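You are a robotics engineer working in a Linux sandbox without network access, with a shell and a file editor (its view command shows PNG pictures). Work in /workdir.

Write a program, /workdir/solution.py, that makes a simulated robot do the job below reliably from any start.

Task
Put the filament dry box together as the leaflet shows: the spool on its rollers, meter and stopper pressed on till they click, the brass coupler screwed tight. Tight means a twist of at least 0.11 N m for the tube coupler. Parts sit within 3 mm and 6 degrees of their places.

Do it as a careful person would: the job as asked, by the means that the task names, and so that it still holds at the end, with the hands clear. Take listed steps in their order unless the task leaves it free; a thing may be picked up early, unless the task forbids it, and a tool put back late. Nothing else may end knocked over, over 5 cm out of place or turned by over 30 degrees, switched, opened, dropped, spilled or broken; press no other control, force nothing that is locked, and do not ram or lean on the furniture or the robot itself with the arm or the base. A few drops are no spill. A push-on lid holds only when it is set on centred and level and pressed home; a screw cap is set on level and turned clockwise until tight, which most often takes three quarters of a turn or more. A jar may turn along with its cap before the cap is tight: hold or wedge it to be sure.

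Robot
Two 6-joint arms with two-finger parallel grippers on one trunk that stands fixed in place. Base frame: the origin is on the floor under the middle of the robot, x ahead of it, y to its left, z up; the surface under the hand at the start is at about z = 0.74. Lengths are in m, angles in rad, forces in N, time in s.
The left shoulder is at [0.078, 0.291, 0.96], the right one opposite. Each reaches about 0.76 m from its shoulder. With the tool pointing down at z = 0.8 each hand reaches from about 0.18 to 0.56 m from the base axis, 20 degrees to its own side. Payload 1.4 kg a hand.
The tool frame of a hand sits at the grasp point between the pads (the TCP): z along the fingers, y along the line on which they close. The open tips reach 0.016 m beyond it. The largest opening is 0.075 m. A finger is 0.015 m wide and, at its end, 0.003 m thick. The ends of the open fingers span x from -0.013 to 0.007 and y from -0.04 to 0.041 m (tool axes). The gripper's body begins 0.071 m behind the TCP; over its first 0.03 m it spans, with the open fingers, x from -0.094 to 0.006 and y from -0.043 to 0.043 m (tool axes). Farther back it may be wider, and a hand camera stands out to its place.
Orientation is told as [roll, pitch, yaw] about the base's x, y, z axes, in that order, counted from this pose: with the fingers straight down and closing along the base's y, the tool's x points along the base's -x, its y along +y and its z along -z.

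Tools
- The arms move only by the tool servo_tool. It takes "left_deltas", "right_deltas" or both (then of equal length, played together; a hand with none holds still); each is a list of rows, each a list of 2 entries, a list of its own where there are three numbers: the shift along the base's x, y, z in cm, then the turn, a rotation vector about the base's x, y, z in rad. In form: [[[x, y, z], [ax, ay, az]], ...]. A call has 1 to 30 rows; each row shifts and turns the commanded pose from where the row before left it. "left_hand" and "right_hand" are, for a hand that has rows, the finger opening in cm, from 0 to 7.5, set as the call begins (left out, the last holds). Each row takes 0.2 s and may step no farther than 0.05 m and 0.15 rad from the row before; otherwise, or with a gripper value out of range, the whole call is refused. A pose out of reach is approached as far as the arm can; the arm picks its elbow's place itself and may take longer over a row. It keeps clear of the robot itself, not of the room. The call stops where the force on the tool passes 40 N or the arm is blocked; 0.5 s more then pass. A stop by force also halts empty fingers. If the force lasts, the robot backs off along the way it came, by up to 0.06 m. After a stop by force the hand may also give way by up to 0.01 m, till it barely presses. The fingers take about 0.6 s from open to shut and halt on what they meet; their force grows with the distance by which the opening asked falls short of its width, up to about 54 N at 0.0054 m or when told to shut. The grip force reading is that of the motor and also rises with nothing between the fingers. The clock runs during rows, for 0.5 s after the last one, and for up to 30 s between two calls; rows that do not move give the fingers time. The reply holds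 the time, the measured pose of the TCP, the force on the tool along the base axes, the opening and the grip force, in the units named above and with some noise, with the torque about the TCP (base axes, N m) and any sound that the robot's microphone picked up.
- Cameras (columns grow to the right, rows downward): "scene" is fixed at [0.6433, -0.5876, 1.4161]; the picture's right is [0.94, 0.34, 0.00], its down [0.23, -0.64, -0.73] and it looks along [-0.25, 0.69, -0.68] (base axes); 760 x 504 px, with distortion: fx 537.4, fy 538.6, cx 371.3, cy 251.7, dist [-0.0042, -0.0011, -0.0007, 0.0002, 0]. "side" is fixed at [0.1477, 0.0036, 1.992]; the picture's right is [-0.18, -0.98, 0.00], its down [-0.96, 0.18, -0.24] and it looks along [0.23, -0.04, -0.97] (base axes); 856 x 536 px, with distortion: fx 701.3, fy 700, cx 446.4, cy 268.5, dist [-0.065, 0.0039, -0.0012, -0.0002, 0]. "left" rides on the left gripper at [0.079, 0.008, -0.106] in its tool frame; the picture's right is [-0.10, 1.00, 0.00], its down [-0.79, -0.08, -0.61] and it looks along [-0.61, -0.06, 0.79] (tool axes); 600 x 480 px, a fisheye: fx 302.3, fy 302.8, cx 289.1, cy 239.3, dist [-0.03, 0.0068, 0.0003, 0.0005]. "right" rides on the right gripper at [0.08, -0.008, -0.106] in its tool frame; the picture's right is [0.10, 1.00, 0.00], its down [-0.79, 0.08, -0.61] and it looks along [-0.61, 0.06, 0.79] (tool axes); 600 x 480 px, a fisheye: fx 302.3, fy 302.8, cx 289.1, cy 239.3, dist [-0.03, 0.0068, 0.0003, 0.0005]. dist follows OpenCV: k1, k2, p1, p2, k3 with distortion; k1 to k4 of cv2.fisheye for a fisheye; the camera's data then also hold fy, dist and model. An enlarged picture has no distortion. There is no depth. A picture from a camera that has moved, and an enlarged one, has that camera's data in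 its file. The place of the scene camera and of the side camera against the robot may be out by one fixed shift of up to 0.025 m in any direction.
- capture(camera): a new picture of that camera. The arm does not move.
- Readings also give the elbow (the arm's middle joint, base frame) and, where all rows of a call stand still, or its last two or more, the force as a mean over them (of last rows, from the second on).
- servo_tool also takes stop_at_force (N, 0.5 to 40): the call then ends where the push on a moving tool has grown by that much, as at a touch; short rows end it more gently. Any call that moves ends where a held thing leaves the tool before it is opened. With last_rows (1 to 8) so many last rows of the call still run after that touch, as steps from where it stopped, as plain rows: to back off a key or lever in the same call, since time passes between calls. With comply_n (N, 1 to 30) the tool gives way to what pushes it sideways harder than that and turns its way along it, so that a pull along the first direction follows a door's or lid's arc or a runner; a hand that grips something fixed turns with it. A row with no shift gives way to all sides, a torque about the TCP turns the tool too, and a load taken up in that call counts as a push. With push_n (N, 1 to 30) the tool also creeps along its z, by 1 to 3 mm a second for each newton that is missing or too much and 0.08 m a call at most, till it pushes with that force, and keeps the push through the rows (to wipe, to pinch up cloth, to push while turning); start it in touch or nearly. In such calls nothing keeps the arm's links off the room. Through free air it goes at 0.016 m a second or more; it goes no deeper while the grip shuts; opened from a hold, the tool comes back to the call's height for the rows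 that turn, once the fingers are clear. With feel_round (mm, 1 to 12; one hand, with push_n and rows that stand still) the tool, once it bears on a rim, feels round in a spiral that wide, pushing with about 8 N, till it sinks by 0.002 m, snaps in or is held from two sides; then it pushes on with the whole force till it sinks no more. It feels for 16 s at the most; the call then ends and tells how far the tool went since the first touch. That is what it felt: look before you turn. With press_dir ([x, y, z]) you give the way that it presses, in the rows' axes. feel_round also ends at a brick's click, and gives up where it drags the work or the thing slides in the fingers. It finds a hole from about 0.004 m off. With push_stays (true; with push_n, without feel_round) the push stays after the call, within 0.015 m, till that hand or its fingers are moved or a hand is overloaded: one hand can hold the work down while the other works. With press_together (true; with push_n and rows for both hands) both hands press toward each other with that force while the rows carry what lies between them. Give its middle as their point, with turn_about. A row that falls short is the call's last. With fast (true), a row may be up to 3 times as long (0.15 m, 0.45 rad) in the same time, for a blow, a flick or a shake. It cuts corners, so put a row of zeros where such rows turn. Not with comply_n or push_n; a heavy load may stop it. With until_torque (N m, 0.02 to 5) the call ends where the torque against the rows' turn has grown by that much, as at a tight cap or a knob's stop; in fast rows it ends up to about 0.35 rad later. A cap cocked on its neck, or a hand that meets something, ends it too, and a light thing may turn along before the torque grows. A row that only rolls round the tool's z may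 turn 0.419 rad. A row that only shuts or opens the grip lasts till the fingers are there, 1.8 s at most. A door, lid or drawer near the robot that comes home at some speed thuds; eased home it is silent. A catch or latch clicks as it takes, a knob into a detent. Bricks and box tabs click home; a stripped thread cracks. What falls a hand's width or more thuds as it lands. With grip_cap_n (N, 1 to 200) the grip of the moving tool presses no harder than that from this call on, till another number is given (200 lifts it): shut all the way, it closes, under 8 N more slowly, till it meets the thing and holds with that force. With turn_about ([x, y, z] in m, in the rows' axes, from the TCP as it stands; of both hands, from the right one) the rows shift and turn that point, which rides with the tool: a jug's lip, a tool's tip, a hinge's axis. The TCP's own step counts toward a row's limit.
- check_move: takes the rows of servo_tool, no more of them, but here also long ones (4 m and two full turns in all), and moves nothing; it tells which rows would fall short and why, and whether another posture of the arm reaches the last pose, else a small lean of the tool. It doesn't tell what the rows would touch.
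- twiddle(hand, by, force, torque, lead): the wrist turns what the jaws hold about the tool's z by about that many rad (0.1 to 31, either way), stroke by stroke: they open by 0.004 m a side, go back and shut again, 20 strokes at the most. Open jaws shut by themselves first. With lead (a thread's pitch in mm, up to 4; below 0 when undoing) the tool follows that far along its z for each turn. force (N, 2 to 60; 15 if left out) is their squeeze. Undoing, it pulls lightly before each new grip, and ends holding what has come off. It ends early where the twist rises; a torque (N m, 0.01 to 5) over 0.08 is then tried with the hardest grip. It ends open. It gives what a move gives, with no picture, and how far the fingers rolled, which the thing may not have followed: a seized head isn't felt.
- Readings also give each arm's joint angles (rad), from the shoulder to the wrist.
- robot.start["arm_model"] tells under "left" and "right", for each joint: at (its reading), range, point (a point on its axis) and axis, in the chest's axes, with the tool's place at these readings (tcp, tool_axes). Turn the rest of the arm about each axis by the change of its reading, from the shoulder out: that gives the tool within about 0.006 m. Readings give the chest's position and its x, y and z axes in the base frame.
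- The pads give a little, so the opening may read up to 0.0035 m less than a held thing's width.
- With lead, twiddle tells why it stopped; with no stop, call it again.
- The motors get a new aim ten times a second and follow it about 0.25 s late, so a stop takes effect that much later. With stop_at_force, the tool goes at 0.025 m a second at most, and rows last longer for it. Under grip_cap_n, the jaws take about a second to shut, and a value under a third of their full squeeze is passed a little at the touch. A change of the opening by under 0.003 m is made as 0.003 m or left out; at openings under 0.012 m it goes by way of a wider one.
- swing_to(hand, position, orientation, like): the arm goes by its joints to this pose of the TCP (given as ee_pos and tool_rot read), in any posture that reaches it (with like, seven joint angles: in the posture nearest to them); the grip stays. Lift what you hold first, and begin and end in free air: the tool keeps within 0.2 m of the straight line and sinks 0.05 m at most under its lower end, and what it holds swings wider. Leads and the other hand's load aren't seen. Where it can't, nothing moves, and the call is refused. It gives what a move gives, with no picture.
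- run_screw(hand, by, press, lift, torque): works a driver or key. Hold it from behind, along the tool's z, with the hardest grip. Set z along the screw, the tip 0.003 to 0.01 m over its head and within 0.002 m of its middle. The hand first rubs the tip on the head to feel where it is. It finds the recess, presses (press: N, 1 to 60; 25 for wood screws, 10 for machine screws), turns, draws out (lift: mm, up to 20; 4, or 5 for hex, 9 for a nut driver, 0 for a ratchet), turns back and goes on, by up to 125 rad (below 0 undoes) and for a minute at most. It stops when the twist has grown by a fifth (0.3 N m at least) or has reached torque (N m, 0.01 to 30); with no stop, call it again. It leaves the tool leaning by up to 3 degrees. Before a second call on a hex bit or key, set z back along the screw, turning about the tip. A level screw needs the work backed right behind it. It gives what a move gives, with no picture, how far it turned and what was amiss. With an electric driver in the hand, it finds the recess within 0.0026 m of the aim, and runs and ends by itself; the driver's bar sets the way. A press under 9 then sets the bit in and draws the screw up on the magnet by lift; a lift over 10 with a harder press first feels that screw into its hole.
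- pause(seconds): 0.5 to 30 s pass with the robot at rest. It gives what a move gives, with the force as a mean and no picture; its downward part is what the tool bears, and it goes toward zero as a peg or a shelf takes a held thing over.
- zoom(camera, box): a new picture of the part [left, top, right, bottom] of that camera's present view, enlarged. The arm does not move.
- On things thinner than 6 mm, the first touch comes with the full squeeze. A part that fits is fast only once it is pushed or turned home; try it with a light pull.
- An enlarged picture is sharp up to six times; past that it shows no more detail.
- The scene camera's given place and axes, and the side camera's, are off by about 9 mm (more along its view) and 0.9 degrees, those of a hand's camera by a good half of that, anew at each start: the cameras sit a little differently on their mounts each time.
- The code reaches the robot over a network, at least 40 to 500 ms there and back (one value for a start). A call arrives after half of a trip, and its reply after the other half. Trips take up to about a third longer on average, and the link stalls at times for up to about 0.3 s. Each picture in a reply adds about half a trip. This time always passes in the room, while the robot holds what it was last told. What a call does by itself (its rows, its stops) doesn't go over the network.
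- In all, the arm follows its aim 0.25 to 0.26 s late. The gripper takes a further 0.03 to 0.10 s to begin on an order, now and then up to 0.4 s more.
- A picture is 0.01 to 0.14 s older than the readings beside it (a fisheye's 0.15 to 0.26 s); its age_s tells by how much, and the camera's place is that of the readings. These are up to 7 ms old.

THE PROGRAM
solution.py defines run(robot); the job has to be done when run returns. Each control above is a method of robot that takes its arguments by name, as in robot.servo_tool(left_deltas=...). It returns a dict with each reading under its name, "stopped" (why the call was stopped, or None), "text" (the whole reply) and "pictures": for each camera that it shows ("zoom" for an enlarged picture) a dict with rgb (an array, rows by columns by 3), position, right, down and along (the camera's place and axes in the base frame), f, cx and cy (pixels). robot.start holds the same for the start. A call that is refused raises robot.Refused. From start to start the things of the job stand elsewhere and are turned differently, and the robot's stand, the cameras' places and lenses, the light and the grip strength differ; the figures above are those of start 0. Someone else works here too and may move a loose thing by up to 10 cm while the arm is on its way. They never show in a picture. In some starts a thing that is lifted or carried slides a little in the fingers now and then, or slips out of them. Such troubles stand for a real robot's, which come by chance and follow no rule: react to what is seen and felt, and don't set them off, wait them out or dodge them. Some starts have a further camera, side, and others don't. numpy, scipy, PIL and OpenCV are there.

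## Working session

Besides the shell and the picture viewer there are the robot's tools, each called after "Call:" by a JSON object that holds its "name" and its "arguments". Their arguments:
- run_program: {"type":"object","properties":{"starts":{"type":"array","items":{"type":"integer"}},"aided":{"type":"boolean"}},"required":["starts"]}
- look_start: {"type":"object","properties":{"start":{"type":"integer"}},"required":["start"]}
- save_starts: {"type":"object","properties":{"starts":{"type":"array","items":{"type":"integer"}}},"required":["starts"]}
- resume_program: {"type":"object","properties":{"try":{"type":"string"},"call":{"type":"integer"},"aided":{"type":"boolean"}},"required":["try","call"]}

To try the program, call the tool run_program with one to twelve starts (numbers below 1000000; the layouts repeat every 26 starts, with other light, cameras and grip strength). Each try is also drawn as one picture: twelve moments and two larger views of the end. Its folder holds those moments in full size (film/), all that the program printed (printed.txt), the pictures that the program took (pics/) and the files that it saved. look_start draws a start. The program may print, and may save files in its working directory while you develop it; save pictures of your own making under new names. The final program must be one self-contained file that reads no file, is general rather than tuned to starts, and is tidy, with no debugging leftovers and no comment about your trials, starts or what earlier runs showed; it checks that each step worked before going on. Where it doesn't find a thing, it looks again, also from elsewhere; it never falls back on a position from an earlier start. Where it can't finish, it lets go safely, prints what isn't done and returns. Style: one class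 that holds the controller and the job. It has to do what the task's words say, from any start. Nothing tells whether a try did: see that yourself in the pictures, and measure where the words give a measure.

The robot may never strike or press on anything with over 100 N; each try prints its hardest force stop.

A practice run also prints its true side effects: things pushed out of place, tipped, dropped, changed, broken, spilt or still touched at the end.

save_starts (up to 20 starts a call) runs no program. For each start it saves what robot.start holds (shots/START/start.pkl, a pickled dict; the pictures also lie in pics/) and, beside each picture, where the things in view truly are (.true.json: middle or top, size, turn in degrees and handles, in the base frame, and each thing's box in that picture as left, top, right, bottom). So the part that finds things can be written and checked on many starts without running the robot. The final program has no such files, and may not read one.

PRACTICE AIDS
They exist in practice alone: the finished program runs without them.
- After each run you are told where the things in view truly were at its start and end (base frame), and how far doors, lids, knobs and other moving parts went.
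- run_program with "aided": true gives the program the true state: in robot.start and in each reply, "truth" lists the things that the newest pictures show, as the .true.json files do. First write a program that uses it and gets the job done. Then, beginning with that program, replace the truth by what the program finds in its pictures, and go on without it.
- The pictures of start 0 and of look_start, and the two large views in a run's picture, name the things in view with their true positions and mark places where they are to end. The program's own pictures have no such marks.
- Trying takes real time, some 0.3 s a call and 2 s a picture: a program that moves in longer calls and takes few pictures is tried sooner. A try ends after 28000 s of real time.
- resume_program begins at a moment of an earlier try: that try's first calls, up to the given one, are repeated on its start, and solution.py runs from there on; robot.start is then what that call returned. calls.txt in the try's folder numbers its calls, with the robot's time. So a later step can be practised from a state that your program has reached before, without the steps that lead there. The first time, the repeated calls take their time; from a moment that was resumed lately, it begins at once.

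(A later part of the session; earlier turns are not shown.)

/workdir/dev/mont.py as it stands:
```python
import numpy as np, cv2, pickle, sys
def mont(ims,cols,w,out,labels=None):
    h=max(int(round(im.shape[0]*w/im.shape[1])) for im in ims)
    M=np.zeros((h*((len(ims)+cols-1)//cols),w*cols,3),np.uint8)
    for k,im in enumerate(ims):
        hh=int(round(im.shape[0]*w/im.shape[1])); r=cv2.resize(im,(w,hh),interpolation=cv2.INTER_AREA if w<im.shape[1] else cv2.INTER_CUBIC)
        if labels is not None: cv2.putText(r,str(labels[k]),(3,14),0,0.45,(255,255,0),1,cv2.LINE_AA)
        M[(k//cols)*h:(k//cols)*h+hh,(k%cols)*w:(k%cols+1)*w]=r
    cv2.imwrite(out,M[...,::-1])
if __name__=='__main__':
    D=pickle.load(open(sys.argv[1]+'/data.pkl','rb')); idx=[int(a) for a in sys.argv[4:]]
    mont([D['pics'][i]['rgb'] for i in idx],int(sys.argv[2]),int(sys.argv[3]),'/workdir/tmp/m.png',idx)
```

```bash
cd /workdir && cat dev/devjob.py dev/harness.py solution.py; ls runs | tail -20; ls runs/019_start22 | head -50
```

```text
"""logging subclass + checkpoints"""
from harness import *
import harness, io
class P(pickle.Pickler):
    def persistent_id(s,o):
        if isinstance(o,Record) and 'voxel' in vars(o): return o.name
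class U(pickle.Unpickler):
    def persistent_load(s,p): return KINDS[p]
def mm(v): return np.round(np.asarray(v)*1000,1)
_fit=harness.fit; LAST=[None]
def fit_logged(*a,**k):
    LAST[0]=_fit(*a,**k); return LAST[0]
harness.fit=fit_logged
_cand=harness.candidates
def cand_logged(kind,views,area,levels,things,*a):
    t0=time.process_time(); r=_cand(kind,views,area,levels,things,*a)
    print('    cand',kind.name,len(levels),'levels',f'{time.process_time()-t0:.0f}s',[(round(c.support*100),round(c.score*100),mm(c.pose[:3,3]).round().astype(int).tolist()) for c in r[:3]]); return r
harness.candidates=cand_logged
class Dev(DryBoxJob):
    verbose=1
    def log(s,*a): print(f'[{s.robot.n} {s.robot.t:.0f}s]',*a)
    def save(s,tag):
        d={k:v for k,v in vars(s).items() if k not in('robot','reply','heard','_v')}
        for v in s.views: v.cache={}
        if tag!='survey': d['views']=[]
        d['_n']=s.robot.n; d['_truth']=s.robot.truth
        P(open(f'state_{tag}.pkl','wb')).dump(d); s.log('checkpoint',tag)
    @classmethod
    def resume(cls,tap,path):
        s=cls.__new__(cls); d=U(open(path,'rb')).load(); tap.n=d.pop('_n'); tap.truth={**d.pop('_truth'),**tap.truth}
        vars(s).update(d); s.robot=tap; s.heard=''; s.reply=tap.start
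        for t in s.things.values(): t.fast=getattr(t,'fast',False)
        return s
    def shot(s,tag,view,items):
        cv2.imwrite(f'o_{s.robot.n:04d}_{tag}.jpg',overlay(view,items)[...,::-1])
    def refit(s,thing,view,*a,**k):
        p=thing.pose; r=super().refit(thing,view,*a,**k); f=LAST[0]
        s.log('  refit',thing.name,f'sup {f.support:.2f} seen {f.seen:.2f} moved',mm(between(p,f.pose)))
        s.shot(thing.name.replace(' ',''),view,[(thing.kind.shape,f.pose)]); return r
    def close_up(s,*a):
        s._v=super().close_up(*a); return s._v
    def check_hold(s,arm):
        g=arm.grasp; super().check_hold(arm); f=LAST[0]
        s.log('  hold',f'open {arm.opening*1000:.1f} sup {f.support:.2f} seen {f.seen:.2f} moved',mm(between(g,arm.grasp)))
        s.shot('hold',s._v,[(arm.held.kind.shape,f.pose)])
    def off(s,arm,frame): return mm(arm.held.pose[:3,3]-frame[:3,3])
    def feel(s,arm,*a,**k):
        p=true_tool(arm); t=s.robot.t; super().feel(arm,*a,**k); s.log('  feel',a,'moved',mm(between(p,true_tool(arm))),'F',arm.force,f'{s.robot.t-t:.0f}s')
    def enter(s,arm,seat):
        r=super().enter(arm,seat); s.log('  enter',r,s.off(arm,seat)); return r
    def drive(s,arm,*a,**k):
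        p=true_tool(arm); r=super().drive(arm,*a,**k)
        if 'until_torque' in k: s.log('  stroke',r,mm(between(p,true_tool(arm))),'F',arm.force,'T',mm(arm.torque))
        return r
    def install(s,thing):
        super().install(thing); s.log('PLACED',thing.name,s.truth_rel(thing.kind.name))
    def settle(s,arm,goal,point=PAD,*a,**k):
        n=s.robot.n; e=lambda:mm(np.r_[carry(goal,point)-carry(true_tool(arm),point),between(true_tool(arm),goal)[3:]]); e0=e()
        super().settle(arm,goal,point,*a,**k); s.log('  settle',e0[:3],'->',e(),s.robot.n-n,'steps')
    def find(s,thing):
        s.log('FIND',thing.name,mm(thing.pose[:3,3])); super().find(thing); s.log('  found',mm(centre_of(thing)),'z-axis',thing.pose[:3,2].round(2).tolist(),[(t['centre'],t['tilt']) for t in s.robot.truth.get(thing.kind.name,[])])
    def take(s,plan):
        thing=plan.thing; t=thing.pose@plan.grip; s.log('TAKE',thing.name,plan.arm.name,f'cost {plan.cost:.2f} width {plan.width*1000:.0f} tilt {np.arccos(-t[2,2])/DEG:.0f} to {plan.carrier.name}'); super().take(plan)
    def lower(s,arm,frame,*a):
        n=s.robot.n; super().lower(arm,frame,*a); s.log('  lower: off',s.off(arm,frame),'F',arm.force,s.robot.n-n,'steps')
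    def read(s,reply):
        super().read(reply)
        t=reply.get('text','')
        if reply.get('stopped') or any(w in t for w in('sound','click','thud','crack','hear')): s.log('  !!',[l.replace('; the commanded pose is now the measured one','.') for l in t.split('\n') if not l.startswith(('left_','right_','chest','t:','left joints','right joints'))])
    def truth_rel(s,name):
        T=s.robot.truth; b=T['base'][0]; B=standing(np.array(b['centre'])-[0,0,.0145],b['yaw']*DEG)
        return [(mm(carry(inverse(B),t['centre'])).tolist(),t['yaw']-b['yaw'],t['tilt']) for t in T.get(name,[])]
def start(robot,state=None):
    sys.stdout=open('log.txt','w',buffering=1)
    tap=Tap(robot); return Dev.resume(tap,state) if state else Dev(tap)
"""dev harness: loads src/*.py, records replies, replays them"""
import sys,os,glob,pickle,time,traceback,shutil
os.environ.setdefault('OPENBLAS_NUM_THREADS','1')
sys.path.insert(0,'/workdir/dev')
SRC=os.environ.get('SRC','/workdir/src')
SOURCE=''.join(open(f).read() for f in sorted(glob.glob(SRC+'/[a-y]*.py')))
def load(text,name):
    open(name,'w').write(text); exec(compile(text,name,'exec'),globals())
load(SOURCE,os.path.abspath('loaded.py') if '/runs/' in os.getcwd() else '/workdir/tmp/loaded.py')
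cv2.setNumThreads(1)
np.set_printoptions(suppress=True,precision=1,linewidth=170)
NAMES={'roller base':'base','clear hood':'hood','sample spool':'spool','spool roller':'roller','desiccant cartridge':'cartridge','humidity meter':'meter','outlet stopper':'stopper','tube coupler':'coupler','dry box leaflet':'leaflet','shirt basket':'basket'}
class Tap:
    """wraps the robot; keeps replies (without pixels) and the newest truth"""
    def __init__(s,robot):
        s.r=robot; s.start=robot.start; s.Refused=robot.Refused; s.log=[]; s.truth={}; s.n=0; s.t=0; s.note(robot.start)
    def note(s,r):
        s.t=r.get('t',s.t); new={}
        for t in r.get('truth') or []:
            if t['name'] in NAMES: new.setdefault(NAMES[t['name']],[]).append(t)
        for k,v in new.items():
            if k in('roller','cartridge') and len(v)<2:
                v=v+sorted(s.truth.get(k,[]),key=lambda t:-length(np.subtract(t['centre'],v[0]['centre'])))[:1]
            s.truth[k]=v
    def __getattr__(s,name):
        def f(**k):
            s.n+=1
            try: r=getattr(s.r,name)(**k)
            except s.Refused as e: s.log.append((name,k,str(e))); raise
            c=dict(r)
            if 'pictures' in c: c['pictures']={a:{x:y for x,y in p.items() if x!='rgb'} for a,p in c['pictures'].items()}
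            s.log.append((name,k,c)); s.note(r); return r
        return f
    def save(s): pickle.dump(dict(start=dict(s.start),log=s.log),open('tape.pkl','wb'))
class Done(BaseException): pass
class Replay:
    class Refused(Exception): pass
    def __init__(s,folder,stop=10**9):
        d=pickle.load(open(folder+'/tape.pkl','rb')); s.start=d['start']; s.log=d['log']; s.i=0; s.folder=folder; s.stop=stop
        s.files=[f for f in sorted(glob.glob(folder+'/pics/*.png'),key=lambda f:int(os.path.basename(f).split('_')[0])) if not os.path.basename(f).startswith('000_')]
        s.files=s.files[-sum(len(r.get('pictures') or {}) for _,_,r in s.log if not isinstance(r,str)):]
    def __getattr__(s,name):
        def f(**k):
            if s.i>=min(len(s.log),s.stop): raise Done('end of tape')
            n,kk,r=s.log[s.i]; s.i+=1
            if n!=name: raise Done(f'diverged at {s.i}: {name} vs {n}')
            if isinstance(r,str): raise s.Refused(r)
            r=dict(r)
            if r.get('pictures'): r['pictures']={a:{**p,'rgb':cv2.imread(s.files.pop(0))[...,::-1].copy()} for a,p in r['pictures'].items()}
            return r
        return f
def centre_of(thing,frame=None):
    frame=thing.pose if frame is None else frame
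    return carry(frame,thing.kind.shape.centre)
def overlay(view,items,k=1,crop=False):
    im=np.clip(view.rgb.astype(np.float32)*170/np.exp(view.tone[1]),0,255).astype(np.uint8)
    im=cv2.resize(im,None,fx=k,fy=k,interpolation=cv2.INTER_CUBIC); allp=[]
    for n,(model,frame) in enumerate(items):
        pixel=length(carry(frame,model.centre)-view.pose[:3,3])/view.lens['f']
        e=visible_edges(model,frame,view,max(.3*MM,pixel*.5),int(np.clip(length(model.high-model.low)/pixel*k*1.2,60,900)),[it for j,it in enumerate(items) if j!=n])
        px=(project(view.lens,carry(inverse(view.pose)@frame,e.points))+.5)*k-.5; allp.append(px)
        for x,y in px: cv2.circle(im,(int(x*16),int(y*16)),16,(255,0,255),-1,cv2.LINE_AA,4)
    if crop and sum(map(len,allp))>5:
        a=np.concatenate(allp); c=(a.min(0)+a.max(0))/2; h=int((a.max(0)-a.min(0)).max()*.6+12)
        im=cv2.getRectSubPix(im,(2*h,2*h),(float(int(c[0]))+.5,float(int(c[1]))+.5))
    return im
from mont import mont
import sys; sys.path.insert(0,'/workdir/dev')
from devjob import *
def run(robot):
    job=start(robot)
    try:
        job.survey(); job.save('survey')
        for n in ("roller 1","roller 2","cartridge 1","cartridge 2","spool","hood","stopper","meter","coupler"): job.install(job.things[n])
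        for a in job.arms: job.park(a)
    except Exception: traceback.print_exc(file=sys.stdout)
    finally: job.robot.save(); job.save('end')
011_start16
011_start2
011_start22
011_start23
011_start3
011_start8
011_start9
012_start22
013_start22
014_start13
014_start21
014_start22
014_start4
015_start4
016_start4
017_start4
018_start4
019_start13
019_start22
019_start4
calls.txt
film
film.png
loaded.py
log.txt
o_0042_roller1.jpg
o_0045_roller1.jpg
o_0048_hold.jpg
o_0051_hold.jpg
o_0052_base.jpg
o_0054_hold.jpg
o_0055_base.jpg
o_0063_base.jpg
o_0063_roller1.jpg
o_0066_roller2.jpg
o_0069_roller2.jpg
o_0072_hold.jpg
o_0074_hold.jpg
o_0075_base.jpg
o_0077_hold.jpg
o_0078_base.jpg
o_0087_base.jpg
o_0087_roller2.jpg
o_0089_cartridge1.jpg
o_0094_cartridge1.jpg
o_0098_hold.jpg
o_0101_hold.jpg
o_0102_base.jpg
o_0104_hold.jpg
o_0105_base.jpg
o_0118_base.jpg
o_0118_cartridge1.jpg
o_0120_cartridge2.jpg
o_0125_cartridge2.jpg
o_0129_hold.jpg
o_0131_hold.jpg
o_0132_base.jpg
o_0134_hold.jpg
o_0135_base.jpg
o_0145_base.jpg
o_0145_cartridge2.jpg
o_0147_spool.jpg
o_0151_spool.jpg
o_0156_hold.jpg
o_0158_hold.jpg
o_0159_base.jpg
o_0161_hold.jpg
o_0162_base.jpg
o_0164_hold.jpg
o_0165_base.jpg
```

```bash
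cd /workdir && sed -n 1,75p runs/019_start4/log.txt | cut -c1-260
```

```text
    cand hood 1 levels 3s [(28, 46, [464, 229, 745]), (26, 43, [466, 230, 745]), (16, 33, [457, 223, 748])]
    cand hood 1 levels 2s [(44, 89, [463, 223, 744]), (38, 83, [463, 223, 744]), (4, 40, [464, 226, 744])]
    cand leaflet 1 levels 4s [(52, 82, [653, 45, 743]), (52, 76, [654, 45, 743]), (17, 41, [695, 43, 740])]
    cand spool 1 levels 4s [(31, 61, [532, -181, 809]), (33, 61, [531, -181, 810]), (11, 38, [523, -182, 814])]
    cand basket 1 levels 3s [(25, 46, [472, -491, 741]), (22, 45, [470, -494, 741]), (6, 23, [574, -253, 740])]
    cand meter 1 levels 2s [(70, 112, [308, 285, 753]), (56, 94, [308, 285, 753]), (51, 86, [308, 285, 753])]
    cand stopper 1 levels 3s [(71, 113, [300, 133, 754]), (62, 100, [300, 133, 754]), (61, 99, [300, 133, 754])]
    cand coupler 1 levels 2s [(45, 79, [372, 115, 755]), (24, 48, [370, 113, 758]), (22, 45, [372, 115, 750])]
    cand roller 1 levels 5s [(57, 92, [435, -278, 756]), (51, 87, [460, -157, 758]), (55, 83, [435, -277, 756])]
    cand roller 1 levels 4s [(51, 87, [460, -157, 758]), (50, 72, [460, -157, 758]), (30, 53, [461, -163, 755])]
    cand cartridge 1 levels 6s [(36, 78, [318, 21, 776]), (37, 76, [570, -22, 774]), (36, 73, [318, 21, 776])]
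    cand cartridge 1 levels 6s [(37, 76, [570, -22, 774]), (36, 71, [570, -21, 773]), (36, 71, [570, -22, 773])]
    cand board 1 levels 5s [(49, 72, [444, 16, 740]), (10, 31, [485, -1, 740]), (11, 29, [285, 10, 740])]
[37 92s] checkpoint survey
[37 92s] TAKE roller 1 right cost 0.07 width 16 tilt 8 to base
[39 126s]   refit roller 1 sup 0.01 seen 0.66 moved [ 0.3 -0.3  0.   3.1  2.9 21.1]
Trying again: the roller 1 is not where it was.
[39 126s] FIND roller 1 [ 435.  -277.5  755.5]
    cand roller 1 levels 1s [(35, 71, [511, -332, 751]), (9, 30, [509, -344, 757])]
[47 141s]   found [ 511.2 -331.5  751.2] z-axis [-0.7, 0.72, 0.01] [([0.472, -0.156, 0.756], 11), ([0.52, -0.332, 0.751], 176)]
[47 141s] TAKE roller 1 right cost 0.87 width 16 tilt 30 to base
[49 146s]   refit roller 1 sup 0.46 seen 0.59 moved [ 0.2  1.9 -1.9 -4.   3.4 -9.7]
[51 149s]   settle [1.5 1.3 1.6] -> [-0.3 -0.9  1.  -6.3 -1.2 -3.5] 1 steps
[53 151s]   refit roller 1 sup 0.52 seen 0.57 moved [-1.  -0.4 -0.7  1.8  1.8 -0.5]
[55 154s]   settle [-2.8  1.2 -2.1] -> [-0.5 -0.4  0.  -5.7 -9.3 -1.1] 2 steps
[58 159s]   hold open 14.8 sup 0.42 seen 0.38 moved [ 0.9 -0.  -0.4 -0.1  1.6  1.2]
[60 165s]   hold open 14.8 sup 0.60 seen 0.38 moved [ 0.2  0.  -0.4 -0.6  0.5  0.2]
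[61 165s]   refit base sup 0.75 seen 0.21 moved [-1.4  2.1 -1.1  1.2 -0.3  0.1]
[63 167s]   hold open 14.8 sup 0.64 seen 0.38 moved [-0.  -0.   0.  -0.7 -0.   0.5]
[64 167s]   refit base sup 0.74 seen 0.21 moved [-0.4 -0.2  0.1 -0.2  0.6  0.2]
[69 174s]   settle [-2.1 -0.1 -3.2] -> [-0.3 -0.1  2.  -7.5 -1.8  5.7] 5 steps
[71 178s]   lower: off [0.8 0.5 5.8] F [ 0.4 -0.2  2.7] 2 steps
[72 183s]   !! ['the right tool went since the first touch: [0.0036, 0.0017, -0.0055]', 'stopped in row 3 (right hand): it sank and bears again, or is held from two sides.']
[72 183s]   feel (6,) moved [  7.    1.6  -5.9   6.6 -37.4  -7.2] F [-1.1 -0.9  5.8] 5s
[72 183s]   enter True [8.2 2.  0.3]
[76 187s]   refit base sup 0.23 seen 0.13 moved [ 1.   3.   1.5  0.5 -1.8 -4. ]
[76 187s]   refit roller 1 sup 0.58 seen 0.36 moved [ 0.5 -0.1  1.4  0.1 40.2  2.5]
[76 187s] TAKE roller 1 right cost 0.25 width 16 tilt 9 to base
[78 192s]   refit roller 1 sup 0.65 seen 0.53 moved [ 0.1 -0.6 -1.   3.8  8.8  1.4]
[80 196s]   settle [2.  0.9 0.3] -> [ 0.2 -0.3  0.5 -1.6  0.3  0.3] 1 steps
[82 197s]   refit roller 1 sup 0.53 seen 0.46 moved [ 0.3  0.4 -0.7 -0.2 -2.6  0.4]
[84 200s]   settle [-2.5 -0.7 -4.9] -> [ -0.6  -0.6  -0.9  -4.4  -7.6 -10.4] 2 steps
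[87 205s]   hold open 15.2 sup 0.67 seen 0.41 moved [-0.3  0.  -0.2 -1.1 -2.   8.8]
[89 208s]   hold open 15.2 sup 0.64 seen 0.41 moved [ 0.   0.  -0.  -1.4  0.5 -0.5]
[90 208s]   refit base sup 0.23 seen 0.20 moved [ 0.5  1.  -0.1 -0.3 -0.2 11.2]
[92 210s]   hold open 15.2 sup 0.63 seen 0.41 moved [-0.  -0.   0.  -1.1 -0.   0.1]
[93 210s]   refit base sup 0.23 seen 0.21 moved [-0.1  0.5  1.1  2.1 -2.3  6.6]
[99 219s]   settle [ 2.8 -1.   1.8] -> [-0.3  0.5  0.4  0.1  9.6 -3.2] 6 steps
[100 221s]   lower: off [ 3.4  2.1 19.2] F [-5.5 -3.4  0. ] 1 steps
[101 227s]   !! ['the right tool went since the first touch: [0.0015, 0.0004, -0.0124]', 'stopped in row 3 (right hand): it sank and bears again, or is held from two sides.']
[101 227s]   feel (6,) moved [  2.    1.8 -16.3  18.9   7.8  -3.4] F [-0.9 -0.8  4.3] 6s
[101 227s]   enter True [5.2 4.2 2.9]
[105 231s]   refit base sup 0.22 seen 0.16 moved [ 1.3 -0.8  0.5 -0.3  2.1  9. ]
[105 231s]   refit roller 1 sup 0.30 seen 0.57 moved [-3.7  0.5 -0.5  4.2 72.8 14.1]
[105 231s] TAKE roller 1 right cost 0.17 width 16 tilt 13 to base
[107 234s]   refit roller 1 sup 0.22 seen 0.61 moved [ -0.8   0.5   3.3  -4.9  41.7 -73.7]
[109 237s]   settle [-0.9  0.8 -5.7] -> [-0.8 -0.5 -1.6 -6.4  1.3  3.5] 1 steps
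[111 239s]   refit roller 1 sup 0.28 seen 0.58 moved [-1.3  0.2 -2.4 -1.5 45.7  0.6]
[114 243s]   settle [-3.8 -0.8 -5. ] -> [ 1.3 -0.3 -0.4  7.7 34.7  7.3] 3 steps
[117 247s]   hold open 15.2 sup 0.23 seen 0.36 moved [-0.6  0.   0.3  1.  32.   8.2]
[119 250s]   hold open 15.2 sup 0.25 seen 0.37 moved [ 0.5 -0.1  0.9  1.2 82.2  1.7]
[120 250s]   refit base sup 0.35 seen 0.21 moved [  2.8   1.7   2.    1.  -10.9   4. ]
[122 253s]   hold open 15.2 sup 0.26 seen 0.39 moved [-0.3  0.1 -0.2  0.8 21.9  7.9]
[123 253s]   refit base sup 0.32 seen 0.21 moved [  0.9   0.    0.9   1.1 -11.4  -0.3]
[128 260s]   settle [-0.5 -0.8  1. ] -> [ -0.3  -0.2  -0.2   3.5 -24.2  -3.1] 5 steps
[132 267s]   lower: off [ 0.7 -0.7 -3.1] F [ 0.  -0.5  3.6] 4 steps
[132 267s]   enter True [ 0.7 -0.7 -3.1]
[136 272s]   refit base sup 0.36 seen 0.16 moved [-0.5  0.4  0.1  2.  -6.4  4.1]
[136 272s]   refit roller 1 sup 0.55 seen 0.36 moved [ 1.3  2.4 -0.9 -0.5 21.8  0.6]
[136 272s] TAKE roller 1 left cost 0.47 width 16 tilt 14 to base
[141 288s]   refit roller 1 sup 0.67 seen 0.48 moved [-0.5 -1.1 -2.  -5.6 20.9 -0.4]
[144 293s]   settle [-1.3  3.  -3.6] -> [  1.1  -0.9   0.2  -9.2 -23.1  -0.3] 2 steps
[146 295s]   refit roller 1 sup 0.72 seen 0.45 moved [ 0.   0.2 -0.3  3.4 -0.8  0.1]
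[149 299s]   settle [-10.1   3.4 -11.8] -> [-0.9  1.4 -3.7 -5.4  2.9  0.9] 3 steps
[152 304s]   hold open 14.8 sup 0.64 seen 0.43 moved [-0.  -0.3  1.   0.1 -6.1 -1. ]
```

```bash
cd /workdir && cat dev/ov.py && python3 dev/ov.py 019_start4 60 106 4 380
```

```text
"""montage of overlay shots: ov.py run first last [cols] [w]"""
import sys,glob,os; from mont import *
fs=[f for f in sorted(glob.glob(sys.argv[1]+'/o_*.jpg')) if int(sys.argv[2])<=int(os.path.basename(f)[2:6])<=int(sys.argv[3])]
mont([cv2.imread(f)[...,::-1] for f in fs],int(sys.argv[4]) if len(sys.argv)>4 else 5,int(sys.argv[5]) if len(sys.argv)>5 else 300,'/workdir/tmp/m.png',[os.path.basename(f)[2:-4] for f in fs])Traceback (most recent call last):
  File "/workdir/dev/ov.py", line 4, in <module>
    mont([cv2.imread(f)[...,::-1] for f in fs],int(sys.argv[4]) if len(sys.argv)>4 else 5,int(sys.argv[5]) if len(sys.argv)>5 else 300,'/workdir/tmp/m.png',[os.path.basename(f)[2:-4] for f in fs])
    ~~~~^^^^^^^^^^^^^^^^^^^^^^^^^^^^^^^^^^^^^^^^^^^^^^^^^^^^^^^^^^^^^^^^^^^^^^^^^^^^^^^^^^^^^^^^^^^^^^^^^^^^^^^^^^^^^^^^^^^^^^^^^^^^^^^^^^^^^^^^^^^^^^^^^^^^^^^^^^^^^^^^^^^^^^^^^^^^^^^^^^^^^^^^^^^^
  File "/workdir/dev/mont.py", line 3, in mont
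    h=max(int(round(im.shape[0]*w/im.shape[1])) for im in ims)
ValueError: max() iterable argument is empty
```

View /workdir/tmp/m.png

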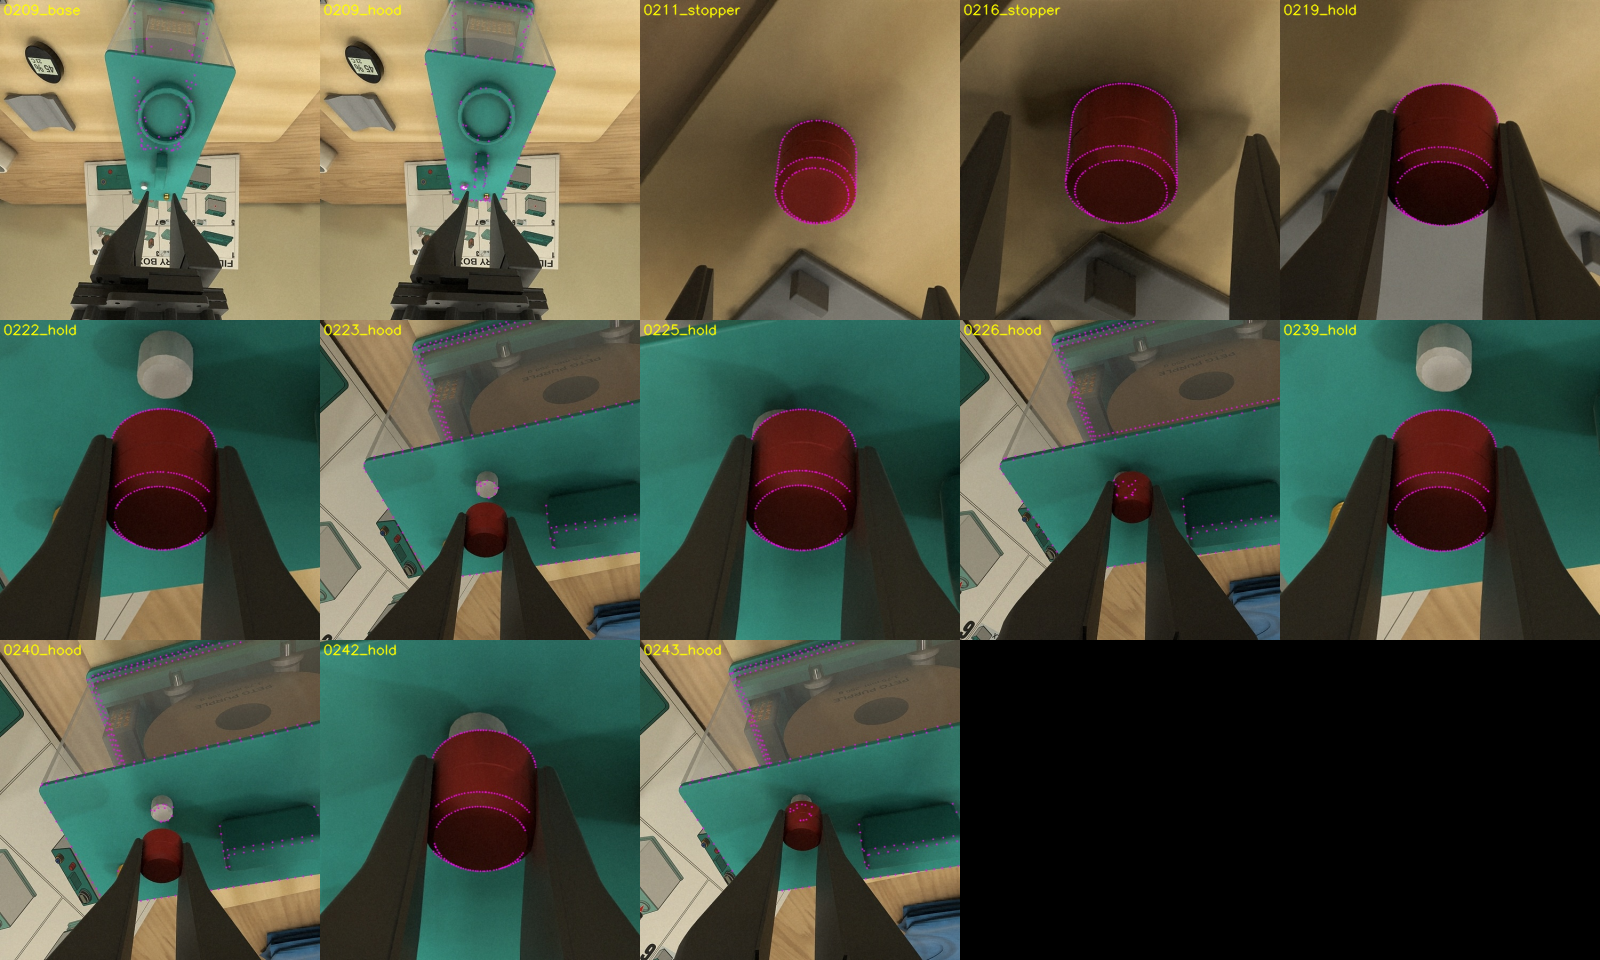

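```bash
cd /workdir && python3 dev/ov.py runs/019_start4 60 106 4 380
```

```text
(no output)
```

View /workdir/tmp/m.png

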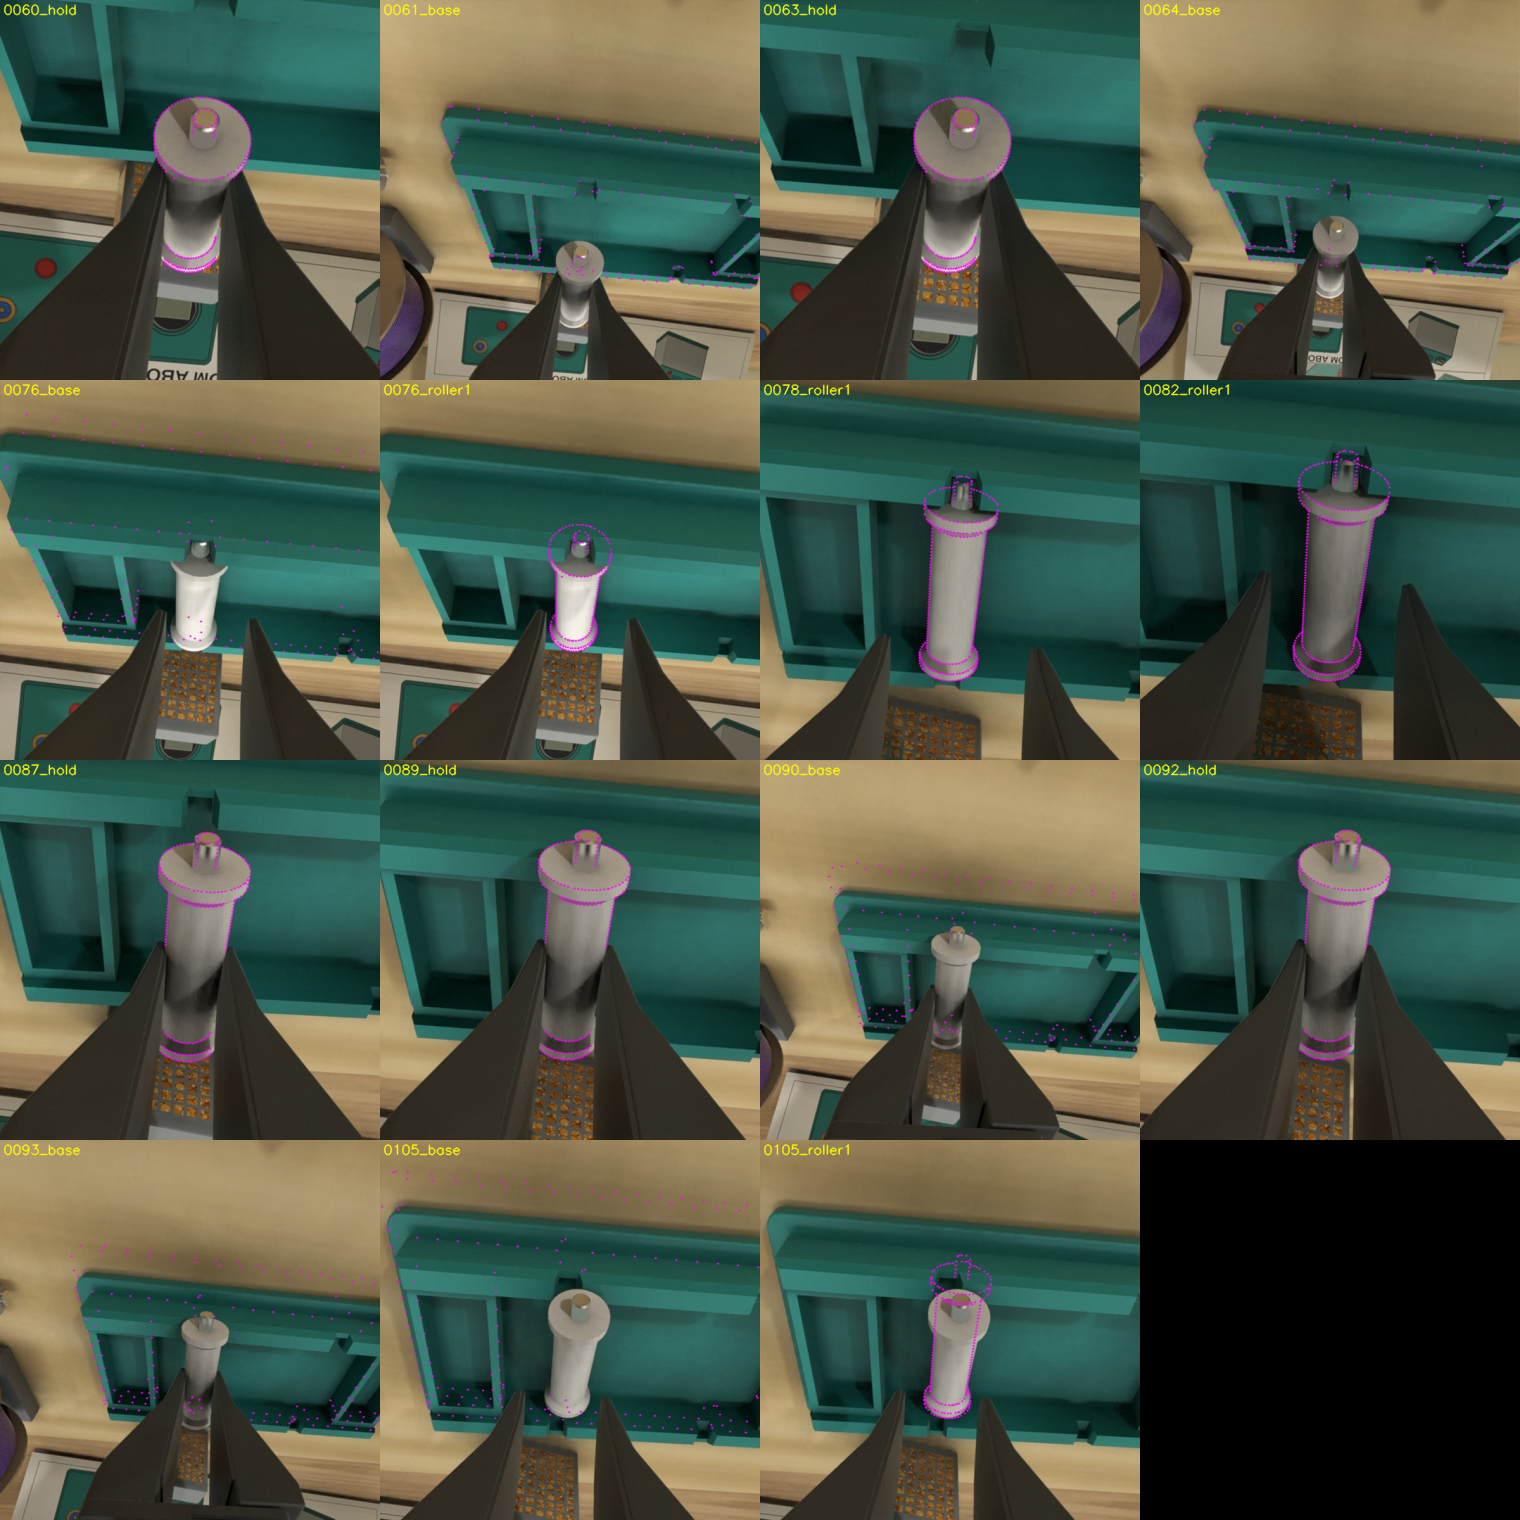

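```bash
cd /workdir && sed -n 95,239p src/b_fit.py
```

```text
    low, high = corners.min(0), corners.max(0)
    return Record(corners=corners, ends=np.array(ends), sides=sides, planes=planes, paints=paints, low=low, high=high,
                  sharp=(sides[:, 0] * sides[:, 1]).sum(1) < np.cos(24 * DEG), centre=(low + high) / 2)


def cast(model, origin, directions):
    """Distance, paint and normal of what rays meet first on a shape (inf and -1 for a miss)."""
    count = len(directions)
    nearest, paints, normals = np.full(count, np.inf), np.full(count, -1), np.zeros((count, 3))
    for planes, paint in zip(model.planes, model.paints):
        slope = directions @ planes[:, :3].T
        slope[np.abs(slope) < 1e-9] = 1e-9
        reach = -(planes[:, :3] @ origin + planes[:, 3]) / slope
        entries = np.where(slope < 0, reach, -np.inf)
        face = entries.argmax(1)
        entry = entries[np.arange(count), face]
        hit = (entry > 0) & (entry < np.minimum(np.where(slope > 0, reach, np.inf).min(1), nearest))
        nearest[hit], paints[hit], normals[hit] = entry[hit], paint, planes[face[hit], :3]
    return nearest, paints, normals


def first_hits(eye, rays, others):
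    """Distance along each ray to the nearest of the (shape, pose) pairs."""
    depths = np.full(len(rays), np.inf)
    for model, frame in others:
        middle, radius = carry(frame, model.centre) - eye, length(model.high - model.low) / 2
        near = np.flatnonzero(rays @ middle > np.sqrt(max(middle @ middle - radius ** 2, 0)) - (length(middle) < radius))
        if len(near):
            depths[near] = np.minimum(depths[near], cast(model, carry(inverse(frame), eye), rays[near] @ frame[:3, :3])[0])
    return depths


def hidden(eye, points, others):
    """Which points lie behind, or just in front of, one of the (shape, pose) pairs."""
    return first_hits(eye, unit(points - eye), others) < length(points - eye) + MM


def in_picture(view, points, border=3):
    local = carry(inverse(view.pose), points)
    pixels = project(view.lens, local)
    height, width = view.rgb.shape[:2]
    inside = (local[:, 2] > 0.02) & (pixels > border).all(1) & (pixels < [width - border, height - border]).all(1)
    if view.lens.get("model") == "fisheye":
        inside &= unit(local)[:, 2] > np.cos(60 * DEG)
    return inside


def visible_edges(model, frame, view, grain, count, others=()):
    """Points along the edges of a shape that a view should show, with the paints on their two sides."""
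    eye = carry(inverse(frame), view.pose[:3, 3])
    start, end = model.corners[model.ends[:, 0]], model.corners[model.ends[:, 1]]
    facing = ((eye - start)[:, None] * model.sides).sum(2) > 0
    chosen = np.flatnonzero((facing[:, 0] != facing[:, 1]) | (facing[:, 0] & model.sharp))
    spans = length(np.cross(end - start, unit(start - eye)))[chosen]
    marks = (np.arange(count) + 0.5) / count * spans.sum()
    slot = np.searchsorted(np.cumsum(spans), marks)
    edge, share = chosen[slot], (1 - (np.cumsum(spans)[slot] - marks) / spans[slot])[:, None]
    points = start[edge] * (1 - share) + end[edge] * share
    along = unit(end - start)[edge]
    across = unit(np.cross(along, points - eye))
    rays = unit(np.concatenate([points - grain * across, points + grain * across, points]) - eye)
    depth, paint, normal = (a.reshape(3, count, *a.shape[1:]) for a in cast(model, eye, rays))
    keep = (depth[2] > length(points - eye) - 0.4 * MM) & in_picture(view, carry(frame, points))
    keep &= (paint[0] != paint[1]) | ((paint[0] >= 0) & ((normal[0] * normal[1]).sum(1) < np.cos(30 * DEG)))
    for side in (-1, 1):
        rest = np.flatnonzero(keep)
        beside = carry(frame, points[rest] + side * (grain + MM) * across[rest])
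        keep[rest] = ~hidden(view.pose[:3, 3], beside, [*view.blockers, *others])
    rise = (normal[1] - normal[0]) @ frame[2, :3]
    return Record(points=points[keep], along=along[keep], across=across[keep], paint=paint[:2, keep], rise=rise[keep],
                  edge=edge[keep], share=share[keep])


def match_edges(edges, frame, view, reach):
    """For each edge point, the offset across the edge (pixels) of the best matching edge in the picture."""
    to_lens = inverse(view.pose) @ frame
    pixels = project(view.lens, carry(to_lens, edges.points))
    along = unit(project(view.lens, carry(to_lens, edges.points + 1e-4 * edges.along)) - pixels)
    sideways = (project(view.lens, carry(to_lens, edges.points + 1e-4 * edges.across)) - pixels) / 1e-4
    normal = unit(sideways - along * (sideways * along).sum(1, keepdims=True))
    scale = np.median((sideways * normal).sum(1))
    step = max(0.8, reach * scale / 10)
    taps = np.arange(-13, 14) * step
    grid = (pixels[:, None, None] + taps[None, :, None, None] * normal[:, None, None]
            + np.array([-1.5, 0, 1.5])[None, None, :, None] * step * along[:, None, None])
    grid = grid.reshape(len(pixels), -1, 2).astype(np.float32)
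    strip = cv2.remap(blurred(view, 0.8 * step), grid, None, cv2.INTER_LINEAR, borderMode=cv2.BORDER_REPLICATE)
    strip = strip.reshape(len(pixels), len(taps), 3, 3).mean(2)
    tones = np.log(strip + 4) - view.tone
    slope = strip[:, 2:] - strip[:, :-2]
    steep = length(slope)
    contrast = steep[:, 2:-2] / (length(strip[:, 3:-3]) + 30)
    score = contrast ** 2 / (contrast ** 2 + 0.05 ** 2)
    score *= (steep[:, 2:-2] >= steep[:, 1:-3]) & (steep[:, 2:-2] > steep[:, 3:-1])
    flanks = (tones[:, 1:-5], tones[:, 5:-1])
    for side in (0, 1):
        own, other = edges.paint[side][:, None], edges.paint[1 - side][:, None]
        score *= np.where(own >= 0, 0.1 + 0.9 * likeness(flanks[side], own), 1 - 0.7 * likeness(flanks[side], other))
    crease = (edges.paint[0] == edges.paint[1])[:, None]
    score *= np.where(crease & (edges.rise[:, None] * np.sign(slope[:, 2:-2, 1]) < -0.25), 0.15, 1)
    best = (score * np.exp(-0.5 * (taps[3:-3] / max(reach * scale * 0.7, 2)) ** 2)).argmax(1)
    rows = np.arange(len(best))
    before, peak, after = (steep[rows, best + k] for k in (1, 2, 3))
    offset = taps[best + 3] + step * np.clip(0.5 * (before - after) / np.minimum(before - 2 * peak + after, -1e-6), -1, 1)
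    return Record(pixels=pixels + offset[:, None] * normal, normal=normal, score=score[rows, best], scale=scale,
                  crease=crease[:, 0])


def edge_gaps(edges, matches, frame, view):
    """Distances (m, at the shape) between projected edge points and their matches."""
    pixels = project(view.lens, carry(inverse(view.pose) @ frame, edges.points))
    return ((matches.pixels - pixels) * matches.normal).sum(1) / matches.scale


def fit(model, start, views, spread, reaches=(8, 4, 2, 1, 1), count=500, prior=None, others=()):
    """Pose of a shape that lays its edges on those in the views.

    spread is the uncertainty of the prior pose (start, unless given) as six standard deviations or as a covariance;
    reaches are the search widths in mm. The result's support is the share of the expected edges that was found.
    """
    prior = start if prior is None else prior
    spread = np.asarray(spread, float)
    stiffness = np.diag(spread ** -2) if spread.ndim == 1 else np.linalg.inv(spread)
    frame, found, normal = start, [], stiffness
    for reach in np.array(reaches) * MM:
        found, independent = [], 60 * min(1.0, MM / reach)
        for view in views:
            pixel = length(carry(frame, model.centre) - view.pose[:3, 3]) / view.lens["f"]
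            edges = visible_edges(model, frame, view, max(1.3 * pixel, 0.12 * reach, 0.3 * MM), count, others)
            if len(edges.points) >= 8:
                found.append((edges, match_edges(edges, frame, view, reach), view, max(0.2 * reach, 0.5 * pixel)))
        for _ in range(4):
            normal, pull = stiffness.copy(), stiffness @ between(frame, prior)
            for edges, matches, view, sigma in found:
                gaps = edge_gaps(edges, matches, frame, view)
                slopes = np.stack([gaps - edge_gaps(edges, matches, nudged(frame, 1e-5 * e), view) for e in np.eye(6)], 1) / 1e-5
                weight = matches.score / (1 + (gaps / (1.5 * sigma)) ** 2) / sigma ** 2 * independent / count
                normal += slopes.T @ (slopes * weight[:, None])
                pull += slopes.T @ (gaps * weight)
            frame = nudged(frame, np.linalg.solve(normal, pull))
    hits = [m.score * (np.abs(edge_gaps(e, m, frame, v)) < max(2 * sigma, 0.5 * MM)) for e, m, v, sigma in found]
    hits = np.concatenate(hits) if hits else np.zeros(0)
    return Record(pose=frame, support=hits.sum() / (len(hits) + 0.04 * count), seen=len(hits) / count,
                  covariance=np.linalg.inv(normal), found=found)
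```

```bash
cd /workdir && for s in 13 22; do echo == $s; grep -E "refit|TAKE|Trying|PLACED" runs/019_start$s/log.txt | awk '{ if ($3=="refit") {n=$4; for(i=1;i<=NF;i++){if($i=="sup")a=$(i+1); if($i=="seen")b=$(i+1)}; printf "%s %s/%s; ", n,a,b} else if ($3=="TAKE") printf "\n%s %s %s: ", $1,$4,$5; else if ($1=="Trying") printf "[%s] ", $0}' | cut -c1-420; echo; done; grep -n "out of reach" runs/019_start13/log.txt | cut -c1-400 | head
```

```text
== 13

[38 roller 1: roller 0.61/0.70; [Trying again: the left arm was stopped (out of reach).] 
[46 roller 1: [Trying again: the left arm was stopped (out of reach).] 
[48 roller 1: roller 0.61/0.71; roller 0.62/0.66; base 0.66/0.18; base 0.66/0.19; base 0.65/0.16; roller 0.68/0.60; 
[76 roller 2: roller 0.65/0.58; roller 0.63/0.59; base 0.72/0.19; base 0.72/0.19; base 0.68/0.15; roller 0.68/0.43; 
[103 cartridge 1: cartridge 0.33/0.60; cartridge 0.30/0.61; base 0.52/0.19; base 0.50/0.18; base 0.49/0.16; cartridge 0.32/0.45; 
[135 cartridge 2: cartridge 0.39/0.55; cartridge 0.51/0.56; cartridge 0.34/0.55; 
[157 cartridge 2: cartridge 0.42/0.61; cartridge 0.39/0.61; base 0.48/0.14; base 0.47/0.12; base 0.48/0.19; cartridge 0.42/0.54; 
[180 spool right: spool 0.54/0.57; spool 0.40/0.53; base 0.37/0.17; base 0.39/0.16; base 0.35/0.17; base 0.35/0.24; spool 0.39/0.55; 
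[210 hood left: hood 0.52/0.75; hood 0.49/0.71; base 0.38/0.05; base 0.38/0.05; base 0.43/0.13; base 0.40/0.10; base 0.36/0.09; base 0.22/0.10; hood 0.69/0.43; 
[245 stopper left: stopper 0.60/0.72; stopper 0.53/0.72; hood 0.55/0.16; hood 0.54/0.15; hood 0.12/0.14; [Trying again: the hood is not where it was.] [Trying again: the left arm was stopped (stopped in row 27 (left hand): the force on the tool passed its limit at 48 N (the readings are from after the stop); the commanded pose is now the measured one).] [Trying again: the left arm was stopped (stopped in row 8 (left 

== 22

[40 roller 1: roller 0.64/0.62; roller 0.56/0.58; base 0.70/0.20; base 0.71/0.20; base 0.68/0.16; roller 0.78/0.45; 
[63 roller 2: roller 0.57/0.58; roller 0.49/0.57; base 0.74/0.19; base 0.72/0.18; base 0.72/0.13; roller 0.74/0.42; 
[87 cartridge 1: cartridge 0.46/0.60; cartridge 0.39/0.62; base 0.55/0.10; base 0.60/0.13; base 0.55/0.10; cartridge 0.48/0.47; 
[118 cartridge 2: cartridge 0.50/0.61; cartridge 0.41/0.61; base 0.40/0.15; base 0.37/0.14; base 0.41/0.20; cartridge 0.42/0.48; 
[145 spool right: spool 0.46/0.57; spool 0.47/0.54; base 0.49/0.16; base 0.47/0.16; base 0.50/0.17; base 0.48/0.22; spool 0.66/0.57; 
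[175 hood right: hood 0.46/0.40; hood 0.46/0.31; base 0.00/0.01; base 0.00/0.01; base 0.00/0.02; base 0.00/0.02; base 0.00/0.01; base 0.01/0.04; hood 0.55/0.29; 
[209 stopper right: stopper 0.63/0.71; stopper 0.56/0.70; hood 0.60/0.16; hood 0.52/0.12; hood 0.62/0.17; hood 0.56/0.15; hood 0.59/0.17; hood 0.56/0.15; [Trying again: the stopper doesn't go in.] stopper 0.72/0.71; 
[278 stopper right: stopper 0.69/0.71; stopper 0.63/0.69; hood 0.49/0.14; hood 0.48/0.12; hood 0.48/0.14; hood 0.49/0.12; hood 0.48/0.14; hood 0.49/0.13; [Trying again: the stopper doesn't go in.] stopper 0.69/0.71; 
[346 stopper right: stopper 0.69/0.72; stopper 0.62/0.70; hood 0.61/0.16; hood 0.61/0.14; hood 0.62/0.16; hood 0.62/0.14; hood 0.60/0.16; hood 0.59/0.15; [Trying again: the stopper doesn't go in.] stopper 0.76/0.72; 
[410 stopper right: stopper 0.65/0.72; stopper 0.57/0.70; hood 0.59/0.14; hood 0.53/0.11; hood 0.58/0.14; hood 0.54/0.11; hood 0.56/0.16; hood 0.54/0.11; [Trying again: the stopper doesn't go in.] stopper 0.70/0.72; 
[484 stopper right: stopper 0.70/0.71; stopper 0.63/0.70; hood 0.49/0.15; hood 0.47/0.12; hood 0.48/0.14; hood 0.47/0.12; hood 0.10/0.14; [Trying again: the hood is not where it was.] [Trying again: the right arm was stopped (stopped in row 30 (right hand): the arm was blocked (hand on something outside); the commanded pose is now the measured one).] [Trying again: the right arm was stopped (stopped in row 6 (right h

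17:Trying again: the left arm was stopped (out of reach).
19:Trying again: the left arm was stopped (out of reach).
```

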